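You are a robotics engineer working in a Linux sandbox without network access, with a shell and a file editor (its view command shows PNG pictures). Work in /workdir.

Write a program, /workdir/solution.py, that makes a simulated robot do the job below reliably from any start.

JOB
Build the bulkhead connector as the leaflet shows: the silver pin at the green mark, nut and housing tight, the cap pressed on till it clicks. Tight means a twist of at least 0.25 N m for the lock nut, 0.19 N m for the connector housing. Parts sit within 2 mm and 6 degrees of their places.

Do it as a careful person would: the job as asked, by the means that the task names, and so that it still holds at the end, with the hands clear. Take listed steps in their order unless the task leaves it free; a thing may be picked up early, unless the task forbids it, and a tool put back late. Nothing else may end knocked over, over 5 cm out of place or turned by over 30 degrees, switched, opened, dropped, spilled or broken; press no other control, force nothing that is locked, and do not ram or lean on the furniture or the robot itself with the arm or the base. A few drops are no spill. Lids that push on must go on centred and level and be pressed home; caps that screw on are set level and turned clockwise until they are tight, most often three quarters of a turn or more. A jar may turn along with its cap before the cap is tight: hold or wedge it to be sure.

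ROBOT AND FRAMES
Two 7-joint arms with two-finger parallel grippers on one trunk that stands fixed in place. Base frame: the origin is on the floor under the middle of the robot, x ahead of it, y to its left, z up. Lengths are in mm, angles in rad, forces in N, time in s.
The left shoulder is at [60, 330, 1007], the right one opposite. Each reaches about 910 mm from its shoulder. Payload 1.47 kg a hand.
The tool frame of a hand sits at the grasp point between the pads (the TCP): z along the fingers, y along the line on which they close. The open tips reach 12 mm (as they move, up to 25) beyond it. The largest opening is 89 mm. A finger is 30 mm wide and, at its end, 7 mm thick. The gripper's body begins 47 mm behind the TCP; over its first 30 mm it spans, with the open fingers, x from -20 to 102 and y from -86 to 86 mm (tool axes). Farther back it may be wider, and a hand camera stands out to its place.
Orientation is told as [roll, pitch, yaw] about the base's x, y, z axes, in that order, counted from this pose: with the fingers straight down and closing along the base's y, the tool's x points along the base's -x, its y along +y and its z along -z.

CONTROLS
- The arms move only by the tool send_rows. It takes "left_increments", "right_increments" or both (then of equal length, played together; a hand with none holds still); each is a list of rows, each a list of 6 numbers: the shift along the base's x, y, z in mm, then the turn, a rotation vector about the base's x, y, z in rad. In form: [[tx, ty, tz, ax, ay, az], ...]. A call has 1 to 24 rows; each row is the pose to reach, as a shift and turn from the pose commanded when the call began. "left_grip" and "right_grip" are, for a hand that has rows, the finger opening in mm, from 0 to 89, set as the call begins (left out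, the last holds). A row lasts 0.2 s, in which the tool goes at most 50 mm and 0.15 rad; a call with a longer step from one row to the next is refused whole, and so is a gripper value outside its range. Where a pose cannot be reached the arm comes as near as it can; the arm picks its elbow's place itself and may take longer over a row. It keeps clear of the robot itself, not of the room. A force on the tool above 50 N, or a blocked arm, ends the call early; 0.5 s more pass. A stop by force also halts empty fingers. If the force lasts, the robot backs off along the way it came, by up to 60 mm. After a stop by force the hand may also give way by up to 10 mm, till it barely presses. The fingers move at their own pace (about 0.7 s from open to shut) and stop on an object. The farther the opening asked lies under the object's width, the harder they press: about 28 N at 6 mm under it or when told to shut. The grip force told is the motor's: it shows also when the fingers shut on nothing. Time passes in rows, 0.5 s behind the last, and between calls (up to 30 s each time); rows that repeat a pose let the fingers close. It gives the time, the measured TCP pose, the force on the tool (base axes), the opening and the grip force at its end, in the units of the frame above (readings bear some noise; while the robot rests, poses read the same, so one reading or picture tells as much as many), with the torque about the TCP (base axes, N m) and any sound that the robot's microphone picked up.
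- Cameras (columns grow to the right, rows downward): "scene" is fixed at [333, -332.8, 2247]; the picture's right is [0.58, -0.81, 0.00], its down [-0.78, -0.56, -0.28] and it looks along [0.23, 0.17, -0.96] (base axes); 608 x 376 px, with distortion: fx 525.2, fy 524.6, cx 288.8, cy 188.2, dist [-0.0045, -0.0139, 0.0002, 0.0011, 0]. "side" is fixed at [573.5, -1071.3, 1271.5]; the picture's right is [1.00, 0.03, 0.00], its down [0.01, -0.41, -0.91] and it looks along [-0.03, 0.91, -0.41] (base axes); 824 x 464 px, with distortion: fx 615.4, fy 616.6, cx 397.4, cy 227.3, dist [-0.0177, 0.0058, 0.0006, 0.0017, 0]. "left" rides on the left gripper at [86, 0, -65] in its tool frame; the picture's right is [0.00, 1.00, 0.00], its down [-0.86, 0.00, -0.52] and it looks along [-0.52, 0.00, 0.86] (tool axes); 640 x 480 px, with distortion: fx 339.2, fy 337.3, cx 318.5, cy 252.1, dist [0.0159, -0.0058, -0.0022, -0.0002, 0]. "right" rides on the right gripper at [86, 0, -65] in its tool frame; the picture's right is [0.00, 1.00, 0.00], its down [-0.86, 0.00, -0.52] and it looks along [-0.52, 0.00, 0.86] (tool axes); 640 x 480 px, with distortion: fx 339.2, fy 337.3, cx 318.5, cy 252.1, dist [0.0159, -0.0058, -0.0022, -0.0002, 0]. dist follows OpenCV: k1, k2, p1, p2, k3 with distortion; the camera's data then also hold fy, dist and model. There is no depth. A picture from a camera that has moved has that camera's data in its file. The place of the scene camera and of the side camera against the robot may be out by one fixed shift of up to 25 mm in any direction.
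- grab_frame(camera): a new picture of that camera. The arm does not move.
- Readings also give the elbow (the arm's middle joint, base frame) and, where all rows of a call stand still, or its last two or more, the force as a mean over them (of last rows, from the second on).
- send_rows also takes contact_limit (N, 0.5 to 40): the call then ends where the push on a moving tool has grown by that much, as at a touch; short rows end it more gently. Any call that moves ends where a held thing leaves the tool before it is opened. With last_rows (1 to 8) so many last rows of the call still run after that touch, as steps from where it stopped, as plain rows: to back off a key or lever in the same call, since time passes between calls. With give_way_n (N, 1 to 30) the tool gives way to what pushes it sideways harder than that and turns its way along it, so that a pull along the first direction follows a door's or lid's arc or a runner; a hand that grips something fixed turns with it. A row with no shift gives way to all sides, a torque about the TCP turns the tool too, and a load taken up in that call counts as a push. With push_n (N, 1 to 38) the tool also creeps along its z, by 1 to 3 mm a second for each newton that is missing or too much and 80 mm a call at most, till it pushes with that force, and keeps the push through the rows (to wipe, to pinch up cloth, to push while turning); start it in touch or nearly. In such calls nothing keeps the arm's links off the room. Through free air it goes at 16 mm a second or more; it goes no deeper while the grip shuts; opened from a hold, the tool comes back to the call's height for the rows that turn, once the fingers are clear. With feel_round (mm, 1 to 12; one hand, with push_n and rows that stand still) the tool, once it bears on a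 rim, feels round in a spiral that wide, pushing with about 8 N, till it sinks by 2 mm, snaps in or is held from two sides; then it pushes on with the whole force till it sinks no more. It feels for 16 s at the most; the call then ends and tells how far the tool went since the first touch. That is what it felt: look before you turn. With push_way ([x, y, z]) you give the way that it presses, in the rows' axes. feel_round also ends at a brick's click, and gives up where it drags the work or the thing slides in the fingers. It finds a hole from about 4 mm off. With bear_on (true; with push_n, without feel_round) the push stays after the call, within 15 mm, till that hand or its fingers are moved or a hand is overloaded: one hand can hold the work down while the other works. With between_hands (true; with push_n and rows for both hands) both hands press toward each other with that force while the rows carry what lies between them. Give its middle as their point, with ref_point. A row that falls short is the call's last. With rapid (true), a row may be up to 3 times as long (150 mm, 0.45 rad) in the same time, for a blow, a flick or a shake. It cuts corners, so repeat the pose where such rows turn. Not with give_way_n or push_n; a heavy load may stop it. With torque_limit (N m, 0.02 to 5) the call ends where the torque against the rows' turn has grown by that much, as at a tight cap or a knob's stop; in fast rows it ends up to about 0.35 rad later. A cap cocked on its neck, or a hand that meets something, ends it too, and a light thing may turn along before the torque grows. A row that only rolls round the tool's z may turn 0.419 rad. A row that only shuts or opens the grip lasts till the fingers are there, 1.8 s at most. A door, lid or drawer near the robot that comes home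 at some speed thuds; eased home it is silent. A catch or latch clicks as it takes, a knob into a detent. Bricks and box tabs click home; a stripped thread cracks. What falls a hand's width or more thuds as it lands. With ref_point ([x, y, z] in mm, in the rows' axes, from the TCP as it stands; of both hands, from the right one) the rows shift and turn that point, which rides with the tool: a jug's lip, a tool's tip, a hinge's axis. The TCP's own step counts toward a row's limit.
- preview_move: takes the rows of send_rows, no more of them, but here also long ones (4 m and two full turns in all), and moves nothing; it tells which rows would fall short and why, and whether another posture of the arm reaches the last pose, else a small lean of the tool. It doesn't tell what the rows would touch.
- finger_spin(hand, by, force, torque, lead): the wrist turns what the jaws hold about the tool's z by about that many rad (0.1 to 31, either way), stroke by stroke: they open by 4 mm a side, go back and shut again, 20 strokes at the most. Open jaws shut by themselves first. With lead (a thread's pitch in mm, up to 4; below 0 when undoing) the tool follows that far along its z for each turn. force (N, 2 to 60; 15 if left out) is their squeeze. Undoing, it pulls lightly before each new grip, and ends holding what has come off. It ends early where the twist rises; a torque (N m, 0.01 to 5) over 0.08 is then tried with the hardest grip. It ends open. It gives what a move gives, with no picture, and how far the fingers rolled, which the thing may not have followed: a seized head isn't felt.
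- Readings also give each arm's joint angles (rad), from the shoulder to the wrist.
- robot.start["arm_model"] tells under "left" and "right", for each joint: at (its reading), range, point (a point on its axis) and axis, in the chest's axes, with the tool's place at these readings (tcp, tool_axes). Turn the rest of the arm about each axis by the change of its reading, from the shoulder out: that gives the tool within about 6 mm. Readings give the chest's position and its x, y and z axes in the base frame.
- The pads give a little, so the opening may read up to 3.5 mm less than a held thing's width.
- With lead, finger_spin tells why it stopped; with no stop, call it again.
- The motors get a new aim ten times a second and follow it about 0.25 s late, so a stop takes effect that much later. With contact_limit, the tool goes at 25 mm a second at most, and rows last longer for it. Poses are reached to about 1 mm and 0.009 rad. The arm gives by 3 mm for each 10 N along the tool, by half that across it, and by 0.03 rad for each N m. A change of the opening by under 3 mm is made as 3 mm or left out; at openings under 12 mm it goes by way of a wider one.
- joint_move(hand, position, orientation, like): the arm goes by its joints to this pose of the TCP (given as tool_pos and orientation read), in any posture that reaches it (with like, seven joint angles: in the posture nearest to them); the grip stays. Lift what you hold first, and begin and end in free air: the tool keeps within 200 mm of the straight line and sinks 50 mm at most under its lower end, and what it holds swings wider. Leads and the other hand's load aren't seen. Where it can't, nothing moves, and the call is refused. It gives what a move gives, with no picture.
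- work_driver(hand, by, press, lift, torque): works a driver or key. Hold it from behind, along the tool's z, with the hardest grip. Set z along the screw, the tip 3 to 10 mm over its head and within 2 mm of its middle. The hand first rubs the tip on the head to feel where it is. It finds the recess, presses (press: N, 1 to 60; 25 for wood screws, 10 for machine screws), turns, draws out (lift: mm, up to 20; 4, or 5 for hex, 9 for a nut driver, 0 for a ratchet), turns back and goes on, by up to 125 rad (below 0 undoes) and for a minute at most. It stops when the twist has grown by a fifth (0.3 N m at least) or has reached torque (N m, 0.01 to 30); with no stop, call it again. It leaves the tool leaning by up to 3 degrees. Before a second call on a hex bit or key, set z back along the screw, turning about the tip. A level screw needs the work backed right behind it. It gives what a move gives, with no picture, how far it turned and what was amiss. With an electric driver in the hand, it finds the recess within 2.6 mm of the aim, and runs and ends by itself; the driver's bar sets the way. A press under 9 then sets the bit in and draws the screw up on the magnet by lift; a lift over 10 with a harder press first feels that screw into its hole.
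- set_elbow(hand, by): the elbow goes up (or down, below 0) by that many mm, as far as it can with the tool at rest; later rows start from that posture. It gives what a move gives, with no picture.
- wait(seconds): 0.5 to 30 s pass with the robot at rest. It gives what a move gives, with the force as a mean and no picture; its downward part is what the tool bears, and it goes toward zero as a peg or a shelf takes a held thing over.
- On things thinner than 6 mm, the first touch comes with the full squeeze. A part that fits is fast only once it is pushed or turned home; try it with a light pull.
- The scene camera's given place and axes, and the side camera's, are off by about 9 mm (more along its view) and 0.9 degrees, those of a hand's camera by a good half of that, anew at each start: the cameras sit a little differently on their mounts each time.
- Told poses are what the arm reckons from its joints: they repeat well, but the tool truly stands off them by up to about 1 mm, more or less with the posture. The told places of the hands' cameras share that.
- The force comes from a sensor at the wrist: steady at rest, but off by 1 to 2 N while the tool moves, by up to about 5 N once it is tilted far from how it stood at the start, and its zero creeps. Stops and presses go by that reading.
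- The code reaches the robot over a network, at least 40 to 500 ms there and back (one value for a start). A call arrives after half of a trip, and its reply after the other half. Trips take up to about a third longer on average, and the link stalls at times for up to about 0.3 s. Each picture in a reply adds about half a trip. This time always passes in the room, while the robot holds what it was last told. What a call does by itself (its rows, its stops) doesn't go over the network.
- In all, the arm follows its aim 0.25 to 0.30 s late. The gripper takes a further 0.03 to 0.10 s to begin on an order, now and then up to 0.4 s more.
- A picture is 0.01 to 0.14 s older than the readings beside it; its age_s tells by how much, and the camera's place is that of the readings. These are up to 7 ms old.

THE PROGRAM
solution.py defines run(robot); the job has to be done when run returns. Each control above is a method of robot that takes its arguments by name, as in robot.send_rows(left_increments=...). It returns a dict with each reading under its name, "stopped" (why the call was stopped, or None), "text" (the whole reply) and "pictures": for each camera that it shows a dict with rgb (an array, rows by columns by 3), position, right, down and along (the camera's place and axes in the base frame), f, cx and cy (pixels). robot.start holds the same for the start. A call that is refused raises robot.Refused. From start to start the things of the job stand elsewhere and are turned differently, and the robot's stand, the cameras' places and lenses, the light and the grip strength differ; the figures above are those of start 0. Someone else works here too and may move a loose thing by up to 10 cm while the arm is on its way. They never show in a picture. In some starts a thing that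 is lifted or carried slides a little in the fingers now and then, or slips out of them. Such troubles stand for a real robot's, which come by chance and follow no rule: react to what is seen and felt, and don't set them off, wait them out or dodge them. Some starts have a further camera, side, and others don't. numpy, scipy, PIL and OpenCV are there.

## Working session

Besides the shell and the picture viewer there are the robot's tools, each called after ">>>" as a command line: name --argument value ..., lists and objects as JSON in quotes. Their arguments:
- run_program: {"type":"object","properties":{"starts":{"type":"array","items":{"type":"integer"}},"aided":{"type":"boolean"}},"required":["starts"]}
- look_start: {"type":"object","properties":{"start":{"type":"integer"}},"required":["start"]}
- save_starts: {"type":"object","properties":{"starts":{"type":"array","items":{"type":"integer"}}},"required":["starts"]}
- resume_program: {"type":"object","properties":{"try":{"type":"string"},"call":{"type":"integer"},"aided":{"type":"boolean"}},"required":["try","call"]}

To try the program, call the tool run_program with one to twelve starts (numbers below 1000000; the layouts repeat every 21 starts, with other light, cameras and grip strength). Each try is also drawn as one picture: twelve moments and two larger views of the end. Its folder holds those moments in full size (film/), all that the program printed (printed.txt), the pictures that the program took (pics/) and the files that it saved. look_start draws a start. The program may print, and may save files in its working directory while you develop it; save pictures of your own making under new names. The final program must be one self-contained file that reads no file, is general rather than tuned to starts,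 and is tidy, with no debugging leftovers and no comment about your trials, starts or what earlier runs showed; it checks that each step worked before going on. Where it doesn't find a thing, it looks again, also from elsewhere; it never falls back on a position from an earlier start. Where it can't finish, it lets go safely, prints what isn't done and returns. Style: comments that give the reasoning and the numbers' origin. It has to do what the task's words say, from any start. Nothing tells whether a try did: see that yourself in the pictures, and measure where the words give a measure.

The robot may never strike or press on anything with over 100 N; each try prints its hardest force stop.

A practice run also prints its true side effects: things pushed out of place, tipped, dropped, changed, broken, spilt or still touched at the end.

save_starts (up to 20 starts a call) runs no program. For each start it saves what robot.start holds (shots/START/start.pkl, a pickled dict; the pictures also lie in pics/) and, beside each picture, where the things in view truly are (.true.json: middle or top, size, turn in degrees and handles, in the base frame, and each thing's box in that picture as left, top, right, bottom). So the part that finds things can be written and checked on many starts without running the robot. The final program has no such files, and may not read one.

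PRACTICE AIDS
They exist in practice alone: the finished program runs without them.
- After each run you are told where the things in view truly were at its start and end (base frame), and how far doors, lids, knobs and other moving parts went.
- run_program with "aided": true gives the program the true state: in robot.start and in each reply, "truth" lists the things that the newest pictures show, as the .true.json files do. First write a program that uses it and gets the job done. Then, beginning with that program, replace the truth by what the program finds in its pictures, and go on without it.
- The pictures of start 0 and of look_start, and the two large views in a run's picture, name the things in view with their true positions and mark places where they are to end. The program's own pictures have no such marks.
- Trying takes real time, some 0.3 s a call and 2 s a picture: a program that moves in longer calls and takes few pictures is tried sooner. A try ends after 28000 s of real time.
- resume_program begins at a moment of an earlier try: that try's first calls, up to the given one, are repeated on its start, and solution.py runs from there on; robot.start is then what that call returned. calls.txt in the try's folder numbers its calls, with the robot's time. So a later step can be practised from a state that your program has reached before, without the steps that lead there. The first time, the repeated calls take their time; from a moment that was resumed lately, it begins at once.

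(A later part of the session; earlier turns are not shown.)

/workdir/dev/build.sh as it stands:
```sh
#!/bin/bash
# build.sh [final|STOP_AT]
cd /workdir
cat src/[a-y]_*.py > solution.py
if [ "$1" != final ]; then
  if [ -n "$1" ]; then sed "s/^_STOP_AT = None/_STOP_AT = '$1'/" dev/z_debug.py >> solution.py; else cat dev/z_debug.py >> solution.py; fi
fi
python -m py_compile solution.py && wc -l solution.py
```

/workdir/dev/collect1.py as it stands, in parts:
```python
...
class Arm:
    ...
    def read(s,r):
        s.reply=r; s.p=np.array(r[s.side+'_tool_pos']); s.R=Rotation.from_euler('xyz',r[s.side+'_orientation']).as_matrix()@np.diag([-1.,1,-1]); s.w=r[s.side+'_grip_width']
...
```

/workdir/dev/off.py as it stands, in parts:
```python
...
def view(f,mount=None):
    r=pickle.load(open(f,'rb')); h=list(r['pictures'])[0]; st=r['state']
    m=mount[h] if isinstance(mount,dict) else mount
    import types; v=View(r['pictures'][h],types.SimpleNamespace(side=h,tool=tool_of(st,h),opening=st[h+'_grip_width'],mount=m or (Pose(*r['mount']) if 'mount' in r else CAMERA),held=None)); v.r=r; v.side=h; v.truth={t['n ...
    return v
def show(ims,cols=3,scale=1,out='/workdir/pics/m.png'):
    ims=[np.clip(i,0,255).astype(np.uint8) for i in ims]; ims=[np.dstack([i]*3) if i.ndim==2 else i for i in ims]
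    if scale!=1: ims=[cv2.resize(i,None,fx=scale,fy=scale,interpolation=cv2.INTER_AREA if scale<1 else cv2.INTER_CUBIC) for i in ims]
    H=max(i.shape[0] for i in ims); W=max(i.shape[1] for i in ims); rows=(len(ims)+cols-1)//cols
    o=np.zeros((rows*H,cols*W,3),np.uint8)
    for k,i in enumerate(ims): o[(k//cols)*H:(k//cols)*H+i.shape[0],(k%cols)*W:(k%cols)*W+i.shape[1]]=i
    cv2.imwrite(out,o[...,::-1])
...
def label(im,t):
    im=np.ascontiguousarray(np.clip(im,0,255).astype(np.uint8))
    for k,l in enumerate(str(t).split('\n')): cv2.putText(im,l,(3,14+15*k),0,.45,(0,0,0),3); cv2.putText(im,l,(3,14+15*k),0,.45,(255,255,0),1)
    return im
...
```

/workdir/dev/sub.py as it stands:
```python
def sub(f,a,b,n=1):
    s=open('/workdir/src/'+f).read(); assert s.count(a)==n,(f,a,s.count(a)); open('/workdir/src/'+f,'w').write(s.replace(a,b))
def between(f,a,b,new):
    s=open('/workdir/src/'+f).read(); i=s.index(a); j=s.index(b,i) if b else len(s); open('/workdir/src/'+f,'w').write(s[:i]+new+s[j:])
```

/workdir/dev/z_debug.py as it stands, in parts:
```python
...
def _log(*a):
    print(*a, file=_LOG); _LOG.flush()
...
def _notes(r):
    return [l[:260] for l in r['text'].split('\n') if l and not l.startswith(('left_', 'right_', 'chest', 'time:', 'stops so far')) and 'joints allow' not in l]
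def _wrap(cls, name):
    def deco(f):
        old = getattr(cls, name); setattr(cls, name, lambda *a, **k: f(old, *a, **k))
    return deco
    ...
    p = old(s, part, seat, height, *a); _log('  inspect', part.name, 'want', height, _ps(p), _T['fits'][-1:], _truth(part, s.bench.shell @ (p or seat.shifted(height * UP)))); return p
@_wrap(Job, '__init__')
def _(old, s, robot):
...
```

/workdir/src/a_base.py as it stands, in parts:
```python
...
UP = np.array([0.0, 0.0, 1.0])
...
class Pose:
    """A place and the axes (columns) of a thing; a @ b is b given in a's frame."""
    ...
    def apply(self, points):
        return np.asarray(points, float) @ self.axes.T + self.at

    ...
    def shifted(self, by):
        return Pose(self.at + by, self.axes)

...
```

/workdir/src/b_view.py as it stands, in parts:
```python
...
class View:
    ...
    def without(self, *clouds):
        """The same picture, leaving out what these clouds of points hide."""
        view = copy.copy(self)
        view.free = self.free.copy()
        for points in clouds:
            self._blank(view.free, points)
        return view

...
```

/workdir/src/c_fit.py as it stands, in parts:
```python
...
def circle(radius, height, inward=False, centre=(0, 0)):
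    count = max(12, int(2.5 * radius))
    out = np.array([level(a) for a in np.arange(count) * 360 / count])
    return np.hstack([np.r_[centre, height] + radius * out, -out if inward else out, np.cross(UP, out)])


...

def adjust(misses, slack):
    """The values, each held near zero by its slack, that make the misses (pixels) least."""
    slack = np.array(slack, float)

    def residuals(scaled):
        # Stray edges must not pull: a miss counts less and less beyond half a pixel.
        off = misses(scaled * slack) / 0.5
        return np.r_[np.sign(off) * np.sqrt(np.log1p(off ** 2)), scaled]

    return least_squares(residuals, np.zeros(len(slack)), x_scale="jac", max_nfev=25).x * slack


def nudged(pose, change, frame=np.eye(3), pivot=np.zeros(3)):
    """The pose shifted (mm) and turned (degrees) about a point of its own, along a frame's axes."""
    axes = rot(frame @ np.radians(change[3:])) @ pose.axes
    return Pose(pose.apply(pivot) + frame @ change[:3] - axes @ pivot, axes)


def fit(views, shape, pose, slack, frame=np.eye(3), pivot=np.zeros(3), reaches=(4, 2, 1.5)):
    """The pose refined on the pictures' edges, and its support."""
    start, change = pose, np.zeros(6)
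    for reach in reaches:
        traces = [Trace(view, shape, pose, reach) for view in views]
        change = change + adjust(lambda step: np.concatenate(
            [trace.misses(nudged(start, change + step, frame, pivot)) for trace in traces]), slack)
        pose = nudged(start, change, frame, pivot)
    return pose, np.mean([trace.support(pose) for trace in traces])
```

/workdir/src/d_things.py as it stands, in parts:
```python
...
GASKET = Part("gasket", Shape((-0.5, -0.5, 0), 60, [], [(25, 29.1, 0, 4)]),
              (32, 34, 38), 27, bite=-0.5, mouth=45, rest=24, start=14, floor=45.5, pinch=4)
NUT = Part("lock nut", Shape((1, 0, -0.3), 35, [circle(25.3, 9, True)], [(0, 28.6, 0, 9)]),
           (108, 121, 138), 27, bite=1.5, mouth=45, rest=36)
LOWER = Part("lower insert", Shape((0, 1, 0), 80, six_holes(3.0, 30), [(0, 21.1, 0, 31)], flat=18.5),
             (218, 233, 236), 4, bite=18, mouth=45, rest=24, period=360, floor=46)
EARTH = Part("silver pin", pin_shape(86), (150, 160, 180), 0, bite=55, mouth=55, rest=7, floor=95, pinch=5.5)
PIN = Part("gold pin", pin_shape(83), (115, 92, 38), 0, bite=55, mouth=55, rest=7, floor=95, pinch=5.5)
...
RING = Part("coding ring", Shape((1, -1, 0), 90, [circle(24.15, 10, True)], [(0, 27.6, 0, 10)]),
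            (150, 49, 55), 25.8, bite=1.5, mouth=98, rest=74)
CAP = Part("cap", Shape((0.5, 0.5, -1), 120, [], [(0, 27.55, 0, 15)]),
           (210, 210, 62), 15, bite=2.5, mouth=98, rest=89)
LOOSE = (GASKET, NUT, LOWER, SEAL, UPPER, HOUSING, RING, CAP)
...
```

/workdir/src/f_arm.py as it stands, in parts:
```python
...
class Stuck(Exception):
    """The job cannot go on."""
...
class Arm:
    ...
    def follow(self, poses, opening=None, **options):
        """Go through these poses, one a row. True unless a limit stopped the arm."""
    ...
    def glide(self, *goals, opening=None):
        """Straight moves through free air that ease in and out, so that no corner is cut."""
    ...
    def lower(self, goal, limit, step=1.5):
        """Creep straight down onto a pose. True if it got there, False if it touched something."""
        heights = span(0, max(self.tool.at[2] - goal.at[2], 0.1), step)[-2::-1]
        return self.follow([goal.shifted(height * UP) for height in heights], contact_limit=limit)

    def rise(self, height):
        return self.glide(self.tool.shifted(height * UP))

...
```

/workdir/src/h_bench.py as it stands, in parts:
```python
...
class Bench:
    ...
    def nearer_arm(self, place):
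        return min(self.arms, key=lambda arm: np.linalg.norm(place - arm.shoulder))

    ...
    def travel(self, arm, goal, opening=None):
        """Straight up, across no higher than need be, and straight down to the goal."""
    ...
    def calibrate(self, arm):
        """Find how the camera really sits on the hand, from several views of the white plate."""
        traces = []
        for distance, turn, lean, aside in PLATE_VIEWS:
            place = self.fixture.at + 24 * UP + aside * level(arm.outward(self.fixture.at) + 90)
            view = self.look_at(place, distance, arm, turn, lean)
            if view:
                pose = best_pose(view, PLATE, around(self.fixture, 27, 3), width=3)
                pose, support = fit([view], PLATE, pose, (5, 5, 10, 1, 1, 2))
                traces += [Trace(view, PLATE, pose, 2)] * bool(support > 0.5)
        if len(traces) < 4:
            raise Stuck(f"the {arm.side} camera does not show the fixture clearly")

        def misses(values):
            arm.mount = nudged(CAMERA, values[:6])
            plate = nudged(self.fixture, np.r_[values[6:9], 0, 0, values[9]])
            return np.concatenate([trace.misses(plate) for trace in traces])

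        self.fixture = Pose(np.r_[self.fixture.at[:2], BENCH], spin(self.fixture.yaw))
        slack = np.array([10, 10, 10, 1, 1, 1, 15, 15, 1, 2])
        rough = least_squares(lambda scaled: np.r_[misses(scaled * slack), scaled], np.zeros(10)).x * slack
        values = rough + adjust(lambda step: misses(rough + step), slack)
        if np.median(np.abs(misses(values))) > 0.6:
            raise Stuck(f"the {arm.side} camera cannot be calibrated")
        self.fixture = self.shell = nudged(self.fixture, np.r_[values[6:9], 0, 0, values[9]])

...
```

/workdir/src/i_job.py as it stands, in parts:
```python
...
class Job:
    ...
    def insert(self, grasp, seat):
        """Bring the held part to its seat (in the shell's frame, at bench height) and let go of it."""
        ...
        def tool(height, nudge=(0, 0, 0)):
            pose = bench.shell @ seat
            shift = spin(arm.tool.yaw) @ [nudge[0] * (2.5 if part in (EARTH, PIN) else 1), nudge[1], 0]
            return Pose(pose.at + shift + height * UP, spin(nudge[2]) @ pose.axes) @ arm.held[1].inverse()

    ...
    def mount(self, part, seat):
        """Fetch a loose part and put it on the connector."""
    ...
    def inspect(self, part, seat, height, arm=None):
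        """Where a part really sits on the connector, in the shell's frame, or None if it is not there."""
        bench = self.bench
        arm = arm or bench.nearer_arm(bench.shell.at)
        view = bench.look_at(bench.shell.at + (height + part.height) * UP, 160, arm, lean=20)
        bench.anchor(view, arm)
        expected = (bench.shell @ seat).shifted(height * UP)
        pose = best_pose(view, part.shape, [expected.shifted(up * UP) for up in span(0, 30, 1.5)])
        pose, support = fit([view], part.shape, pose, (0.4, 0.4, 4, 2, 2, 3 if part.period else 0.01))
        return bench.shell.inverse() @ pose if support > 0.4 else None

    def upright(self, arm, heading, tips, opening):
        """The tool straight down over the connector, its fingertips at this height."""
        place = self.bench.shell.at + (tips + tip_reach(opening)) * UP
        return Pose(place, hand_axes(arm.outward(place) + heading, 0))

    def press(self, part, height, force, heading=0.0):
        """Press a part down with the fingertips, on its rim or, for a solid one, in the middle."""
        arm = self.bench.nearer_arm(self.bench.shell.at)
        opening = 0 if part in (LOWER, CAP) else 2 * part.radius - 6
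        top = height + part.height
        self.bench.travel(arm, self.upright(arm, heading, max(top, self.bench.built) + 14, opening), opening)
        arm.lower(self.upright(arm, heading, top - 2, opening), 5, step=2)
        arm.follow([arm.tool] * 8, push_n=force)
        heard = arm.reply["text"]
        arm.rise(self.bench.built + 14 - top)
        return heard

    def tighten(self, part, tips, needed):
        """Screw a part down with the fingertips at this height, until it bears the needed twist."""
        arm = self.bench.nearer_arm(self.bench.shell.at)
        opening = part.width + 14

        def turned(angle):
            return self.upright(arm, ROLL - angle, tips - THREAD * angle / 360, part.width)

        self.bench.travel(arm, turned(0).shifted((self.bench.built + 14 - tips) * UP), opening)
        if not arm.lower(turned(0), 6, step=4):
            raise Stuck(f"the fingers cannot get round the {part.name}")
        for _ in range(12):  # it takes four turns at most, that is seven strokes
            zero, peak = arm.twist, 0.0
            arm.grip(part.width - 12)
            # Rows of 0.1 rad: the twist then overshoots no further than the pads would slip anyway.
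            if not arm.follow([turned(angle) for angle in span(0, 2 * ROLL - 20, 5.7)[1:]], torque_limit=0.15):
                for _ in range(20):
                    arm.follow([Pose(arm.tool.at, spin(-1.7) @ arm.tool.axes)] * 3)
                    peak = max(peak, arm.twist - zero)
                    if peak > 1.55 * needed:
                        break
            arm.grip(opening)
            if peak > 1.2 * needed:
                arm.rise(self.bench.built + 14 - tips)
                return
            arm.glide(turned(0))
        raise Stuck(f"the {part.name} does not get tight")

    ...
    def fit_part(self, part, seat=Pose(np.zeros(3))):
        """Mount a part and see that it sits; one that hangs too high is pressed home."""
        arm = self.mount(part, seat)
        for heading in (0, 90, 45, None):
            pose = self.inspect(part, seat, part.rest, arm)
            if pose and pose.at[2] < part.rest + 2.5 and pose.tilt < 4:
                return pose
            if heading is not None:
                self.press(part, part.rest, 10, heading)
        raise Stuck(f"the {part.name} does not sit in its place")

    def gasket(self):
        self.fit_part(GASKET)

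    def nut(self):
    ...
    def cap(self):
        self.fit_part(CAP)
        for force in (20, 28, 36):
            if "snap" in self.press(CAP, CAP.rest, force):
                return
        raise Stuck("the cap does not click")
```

```bash
cd /workdir && cat runs/021_start3/log.txt | cut -c1-260; cat > dev/vm.py <<'E'
"""vm.py run pattern... : montage of saved views (cropped), with the held part's believed outline"""
import sys; sys.path.insert(0,'/workdir/dev')
from off import *
PARTS={p.name:p for p in LOOSE+(EARTH,PIN)}
if __name__=='__main__':
    a=sys.argv[1:]; full='-f' in a; a=[x for x in a if x!='-f']
    fs=[]
    for x in a:
        r,p=x.split('/'); fs+=sorted(glob.glob(f'/workdir/runs/{r}*/v*{p}*.pkl'))
    ims=[]
    for f in fs[:24]:
        v=view(f); im=255*(np.clip(v.rgb,0,255)/255)**.8
        ims.append(label(im if full else im[100:460,120:520],f.split('/')[-2]+'\n'+os.path.basename(f)[:-4]))
    show(ims,3 if full else 5)
E
python dev/vm.py 021/gasket
```

```text
STEP survey call 0 cpu 0
  unwind left [480.2 400.4 999.5] [-0.04, -0.412, -0.141, 2.463, 0.012, 0.742, -0.185] 
  unwind right [ 480.1 -400.2 1000.2] [-0.044, -0.412, -0.138, 2.461, 0.017, 0.747, -0.195] 
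  look v001_survey_look_at call 4
  look v002_survey_look_at call 6
  look v003_survey_look_at call 9
  look v004_survey_look_at call 11
  look v005_survey_look_at call 14
  look v006_survey_look_at call 16
  look v007_survey_look_at call 18
  look v008_survey_look_at call 20
  look v009_survey_look_at call 22
  calib left [-6.5  5.5  8.6] [0.12, -0.12, 0.15] [665.5   0.5 740.1] yaw 0.0 tilt 0.0
  look v010_survey_look_at call 25
  look v011_survey_look_at call 27
  look v012_survey_look_at call 29
  look v013_survey_look_at call 31
  look v014_survey_look_at call 33
  calib right [-1.1 -0.6 -4.6] [0.4, 0.4, 0.41] [665.7  -0.9 739.7] yaw -0.0 tilt 0.0
STEP gasket call 33 cpu 15
 take gasket left h-35 lean 19 turn 6 gap 4 [665.9 170.4 754. ] yaw 0.0 tilt 0.0 spare 157
  look v015_gasket_take call 36
  resight [666.2 170.5 754. ] yaw 0.0 tilt 0.0 [0.83] err [1.2 0.5 0. ] dyaw 0.0 truetilt 0
    l lower t99 n11 [682.8 192.2 783.1] e [-0.1  0.4  1.5] h-35 F [-0.6  0.1  1.8] Mz -0.01 w 12.8 0.3 
    l grip t100 n1 [682.6 192.1 782.4] e [-0.2 -0.1 -0.7] h-35 F [-0.7 -0.6  1. ] Mz -0.01 w 4.0 21.3 
  look v016_gasket_insert call 42
  inhand gasket moved [-2.9  0.3  1.1] [-3.2  1.5 -3.9] [0.16, 0.64] | before err [ 3.9 -1.4 -0.5] dyaw 0.0 truetilt 1 | after err [1.6 0.3 0.6] dyaw 0.0 truetilt 1
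  anchor [665.5   0.6 739.6] yaw -0.1 tilt 0.0 | shell [-0.6 -0.1 -0. ] yaw 0.1 tilt 0.0 [([665.0, 0.0], -90.0)] [0.98, 1.0]
  look v017_gasket_insert call 44
  inhand gasket moved [ 0.  -0.   0.2] [ 0.1 -0.7  0.2] [0.63, 0.64] | before err [0.7 0.5 1.2] dyaw 0.0 truetilt 3 | after err [0.7 0.5 1.4] dyaw 0.0 truetilt 3
  anchor [665.7   0.9 739.9] yaw -0.1 tilt 0.0 | shell [-0.5 -0.  -0. ] yaw 0.1 tilt 0.0 [([665.0, 0.0], -90.0)] [0.98, 1.0]
    l lower t109 n3 [679.1  22.  813.8] e [-0.  -0.1 -0.2] h-26 F [-0.2 -0.1 -0.1] Mz 0.01 w 4.0 21.8 
    l grip t110 n1 [679.1  21.8 814. ] e [ 0.  -0.2  0.2] h-26 F [-0.3  0.  -0.3] Mz -0.01 w 14.0 0.1 
  look v018_gasket_look_at call 50
  anchor [665.7   0.8 739.6] yaw 0.0 tilt 0.0 | shell [-0.1  0.  -0. ] yaw -0.0 tilt 0.0 [([665.0, 0.0], -90.0)] [0.96, 1.0]
  inspect gasket want 24 [-0.2 -0.7 39.7] yaw -0.1 tilt 10.4 [0.66] err [ 0.4 -0.2  8.2] dyaw 0.0 truetilt 13
    l lower t120 n17 [666.5   2.1 799.1] e [ 0.9  1.3 11.3] h-29 F [0.4 0.9 1.3] Mz -0.01 w 52.4 0.8 ["stopped in row 15 (left hand): the force on the tool changed by as much as was asked; the commanded pose now lies on the row's line, as far along as the tool
    l press t122 n8 [666.9   0.8 797.7] e [ 0.4 -1.3 -1.4] h-29 F [-2.6  3.4 10. ] Mz -0.09 w 54.8 6.2 
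    l glide t124 n6 [665.6   0.9 821.5] e [-1.3  0.1 -7.2] h-29 F [-0.3 -0.1 -0.3] Mz -0.01 w 51.6 0.0 
  look v019_gasket_look_at call 56
  anchor [665.5   0.6 739.7] yaw 0.0 tilt 0.0 | shell [-0.3 -0.4 -0. ] yaw -0.0 tilt 0.0 [([665.0, 0.0], -90.0)] [0.96, 1.0]
  inspect gasket want 24 [-0.2 -0.6 39.8] yaw -0.1 tilt 8.2 [0.63] err [ 0.  -0.6  9.5] dyaw 0.0 truetilt 12
    l lower t136 n17 [665.7   0.3 790.5] e [0.5 0.1 2.6] h62 F [-0.6  0.3  2.4] Mz 0.0 w 52.4 0.1 
    l press t138 n8 [666.7   0.  790.4] e [ 1.  -0.3 -0.1] h61 F [-1.9  2.   9.1] Mz -0.02 w 52.8 1.6 
    l glide t140 n6 [665.2   0.3 814.1] e [-1.5  0.3 -7.3] h62 F [-0.2  0.  -0.3] Mz -0.01 w 52.0 0.0 
  look v020_gasket_look_at call 64
  anchor [665.7   0.5 739.7] yaw 0.0 tilt 0.0 | shell [ 0.2 -0.3 -0. ] yaw -0.1 tilt 0.0 [([665.0, 0.0], -90.0)] [0.95, 1.0]
  inspect gasket want 24 [ 0.2 -0.2 38.9] yaw 0.1 tilt 5.8 [0.53] err [ 1.2 -0.2 14.5] dyaw 0.0 truetilt 0
    l lower t155 n17 [665.6  -0.7 790.9] e [-0.3 -0.8  3. ] h17 F [-0.4  0.3  0.5] Mz 0.01 w 52.0 0.0 ["stopped in row 17 (left hand): the force on the tool changed by as much as was asked; the commanded pose now lies on the row's line, as far along as the too
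    l press t157 n8 [665.8  -1.1 790.5] e [ 0.2 -0.4 -0.4] h16 F [-4.2  1.  10.3] Mz 0.06 w 52.8 2.4 
    l glide t159 n6 [665.4   0.1 814. ] e [-0.4  1.2 -7.5] h16 F [-0.2  0.1 -0.3] Mz -0.01 w 52.0 0.0 
  look v021_gasket_look_at call 70
  anchor [665.7   0.7 739.4] yaw -0.0 tilt 0.0 | shell [ 0.1 -0.1 -0. ] yaw -0.1 tilt 0.0 [([665.0, 0.0], -90.0)] [0.96, 1.0]
  inspect gasket want 24 [ 0.2 -0.3 39.2] yaw 0.1 tilt 5.8 [0.56] err [ 1.1 -0.8 14.5] dyaw 0.0 truetilt 0
PRINT Stopped: the gasket does not sit in its place. Not done: gasket, lock nut, lower insert, pins, seal disc, upper insert, housing, coding ring, cap.
END call 72 cpu 16
```

View /workdir/pics/m.png

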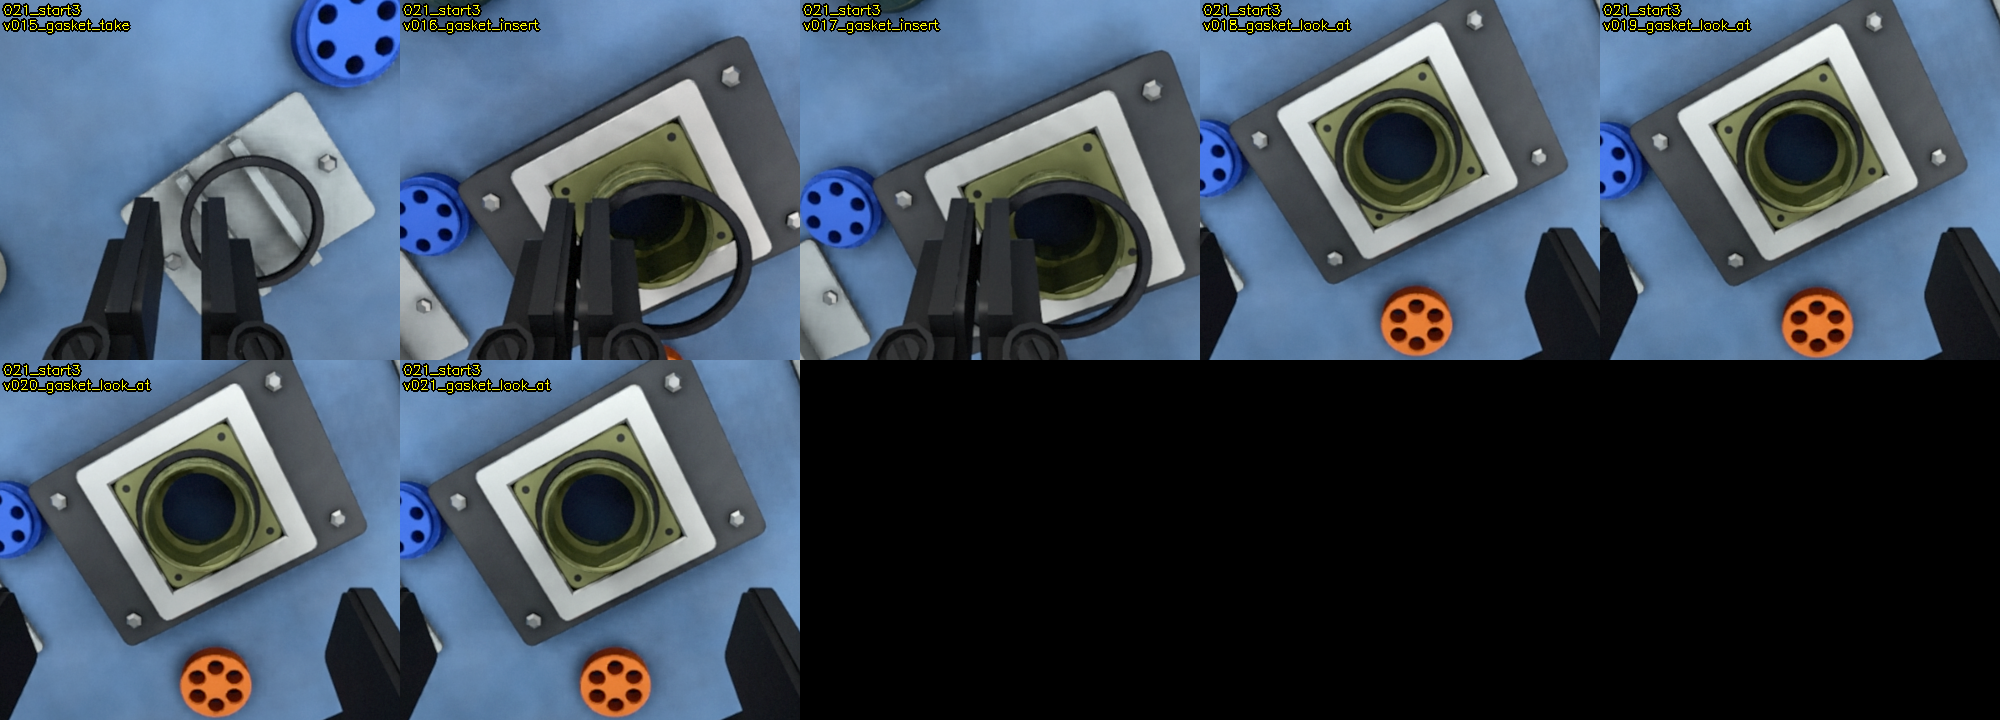

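```bash
cd /workdir && cat > /tmp/edit.py <<'E'
import sys; sys.path.insert(0,'/workdir/dev')
from sub import *
between('c_fit.py','def adjust(','def nudged(','''def adjust(misses, slack, start):
    """The values, each held near zero by its slack, that make the misses (pixels) least."""
    slack = np.array(slack, float)

    def residuals(scaled):
        # Stray edges must not pull: a miss counts less and less beyond half a pixel.
        off = misses(scaled * slack) / 0.5
        return np.r_[np.sign(off) * np.sqrt(np.log1p(off ** 2)), scaled]

    return least_squares(residuals, start / slack, x_scale="jac", max_nfev=25).x * slack


''')
sub('c_fit.py','''        change = change + adjust(lambda step: np.concatenate(
            [trace.misses(nudged(start, change + step, frame, pivot)) for trace in traces]), slack)
''','''        change = adjust(lambda values: np.concatenate(
            [trace.misses(nudged(start, values, frame, pivot)) for trace in traces]), slack, change)
''')
sub('h_bench.py','values = rough + adjust(lambda step: misses(rough + step), slack)','values = adjust(misses, slack, rough)')
between('i_job.py','    def press(self','    def tighten(','''    def press(self, part, force, heading=0.0):
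        """Press a part down with the fingertips. Gives how far it still stands above its rest."""
        bench = self.bench
        arm = bench.nearer_arm(bench.shell.at)
        opening = 0 if part in (LOWER, CAP) else 2 * part.radius - (4 if part is GASKET else 6)
        top = part.rest + part.height
        bench.travel(arm, self.upright(arm, heading, bench.built + 30, opening), opening)
        arm.glide(self.upright(arm, heading, bench.built + 10, opening))
        arm.lower(self.upright(arm, heading, top - 2, opening), 5, step=2)
        arm.follow([arm.tool] * 8, push_n=force)
        self.heard = arm.reply["text"]
        above = arm.tool.at[2] - self.upright(arm, heading, top, opening).at[2]
        arm.rise(bench.built + 25 - top)
        return above

''')
sub('i_job.py','self.press(part, part.rest, 10, heading)','self.press(part, 10, heading)')
sub('i_job.py','''            if "snap" in self.press(CAP, CAP.rest, force):
''','''            self.press(CAP, force)
            if "snap" in self.heard:
''')
sub('i_job.py','''        self.fit_part(GASKET)
''','''        """Dropped over the barrel, it tends to hang on the thread; it is pressed down all round."""
        self.mount(GASKET, Pose(np.zeros(3)))
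        heights = [np.inf]
        for heading in (90, 0, 45, -45, 90, 0):
            heights.append(self.press(GASKET, 10, heading))
            if max(np.abs(heights[-2:])) < 2:
                return
        raise Stuck("the gasket does not lie flat on the flange")
''')
sub('i_job.py','''        expected = (bench.shell @ seat).shifted(height * UP)
''','''        expected = (bench.shell @ seat).shifted(height * UP)
        if part in (NUT, RING):  # what they sit on stands out above them
            view = view.without(bench.shell.apply(circle(24, bench.built)[:, :3]))
''')
sub('i_job.py','''        self.bench.travel(arm, turned(0).shifted((self.bench.built + 14 - tips) * UP), opening)
''','''        self.bench.travel(arm, turned(0).shifted((self.bench.built + 30 - tips) * UP), opening)
        arm.glide(turned(0).shifted((part.rest + part.height + 5 - tips) * UP))
''')
s=open('/workdir/dev/z_debug.py').read()
s=s.replace("@_wrap(Job, '__init__')","""@_wrap(Job, 'press')
def _(old, s, *a):
    r = old(s, *a); _log('  press', a[0].name, a[1:], 'above %.1f' % r); return r
@_wrap(Job, '__init__')""").replace("return [l[:260] for l in","return [l[:200].replace('the force on the tool changed by as much as was asked; the commanded pose now lies on the row','F').split(chr(39)+'s line')[0] for l in")
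open('/workdir/dev/z_debug.py','w').write(s)
E
python /tmp/edit.py; dev/build.sh
```

```text
1380 solution.py
```

>>> run_program --starts '[3]' --aided true

```text
start 3: the program crashed; ended at 597 s after 316 calls; force stops 0; side effects: none; picture: runs/022_start3/film.png
truly, at the start (base frame, mm): flange gasket middle [665.0, 170.0, 756.0], turned -90.0 degrees; lower insert middle [718.0, 298.0, 755.0], turned 21.0 degrees; earth pin middle [685.0, -185.0, 787.0], turned -90.0 degrees; contact pin middle [685.0, -221.0, 785.0], turned -90.0 degrees; contact pin middle [645.0, -149.0, 785.0], turned -90.0 degrees; contact pin middle [645.0, -185.0, 785.0], turned -90.0 degrees; contact pin middle [645.0, -221.0, 785.0], turned -90.0 degrees; contact pin middle [685.0, -149.0, 785.0], turned -90.0 degrees; seal disc middle [564.0, 43.0, 744.0], turned 153.0 degrees; upper insert middle [707.0, 96.0, 747.0], turned -152.0 degrees; coding ring middle [799.0, -182.0, 745.0], turned -84.0 degrees; lock nut middle [562.0, 253.0, 745.0], turned -35.0 degrees; connector housing middle [807.0, 20.0, 770.0], turned -111.0 degrees; dust cap middle [694.0, -354.0, 747.0], turned -5.0 degrees; connector shell middle [665.0, 0.0, 763.0], turned -90.0 degrees
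truly, at the end (base frame, mm): flange gasket middle [665.0, 1.0, 766.0], turned -145.0 degrees; lower insert middle [665.0, 1.0, 779.0], turned -90.0 degrees; earth pin middle [664.0, -11.0, 790.0], turned -61.0 degrees; contact pin middle [685.0, -221.0, 785.0], turned -90.0 degrees; contact pin middle [645.0, -149.0, 785.0], turned -90.0 degrees; contact pin middle [645.0, -185.0, 785.0], turned -90.0 degrees; contact pin middle [653.0, -5.0, 788.0], turned -25.0 degrees; contact pin middle [685.0, -149.0, 785.0], turned -90.0 degrees; seal disc middle [564.0, 43.0, 744.0], turned 153.0 degrees; upper insert middle [707.0, 96.0, 747.0], turned -152.0 degrees; coding ring middle [799.0, -182.0, 745.0], turned -84.0 degrees; lock nut middle [665.0, 1.0, 772.0], turned -11.0 degrees; connector housing middle [807.0, 20.0, 770.0], turned -111.0 degrees; dust cap middle [694.0, -354.0, 747.0], turned -5.0 degrees; connector shell middle [665.0, 1.0, 763.0], turned -90.0 degrees; connector leaflet middle [971.0, 19.0, 873.0], turned -86.0 degrees
the lower insert is not where it was; looking again
Traceback (most recent call last):
  File "solution.py", line 1378, in run
    try: _run(robot)
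         ~~~~^^^^^^^
  File "solution.py", line 1285, in run
    steps[0][1]()
    ~~~~~~~~~~~^^
  File "solution.py", line 1308, in <lambda>
    old = getattr(cls, name); setattr(cls, name, lambda *a, **k: f(old, *a, **k))
                                                                 ~^^^^^^^^^^^^^^
  File "solution.py", line 1372, in _
    return old(s, *a)
  File "solution.py", line 1250, in pins
    self.pin(PIN, hole)
    ~~~~~~~~^^^^^^^^^^^
  File "solution.py", line 1236, in pin
    self.take(grasp, source, resight)
    ~~~~~~~~~^^^^^^^^^^^^^^^^^^^^^^^^
  File "solution.py", line 1308, in <lambda>
    old = getattr(cls, name); setattr(cls, name, lambda *a, **k: f(old, *a, **k))
                                                                 ~^^^^^^^^^^^^^^
  File "solution.py", line 1350, in _
    _log(' take', grasp.part.name, grasp.arm.side, 'h%.0f lean %.0f turn %.0f gap %.0f' % (grasp.heading, grasp.lean, grasp.turn, grasp.gap), _ps(source), 'spare %.0f' % grasp.arm.spare(grasp.tool(source.at)))
                  ^^^^^^^^^^
AttributeError: 'NoneType' object has no attribute 'part'
```

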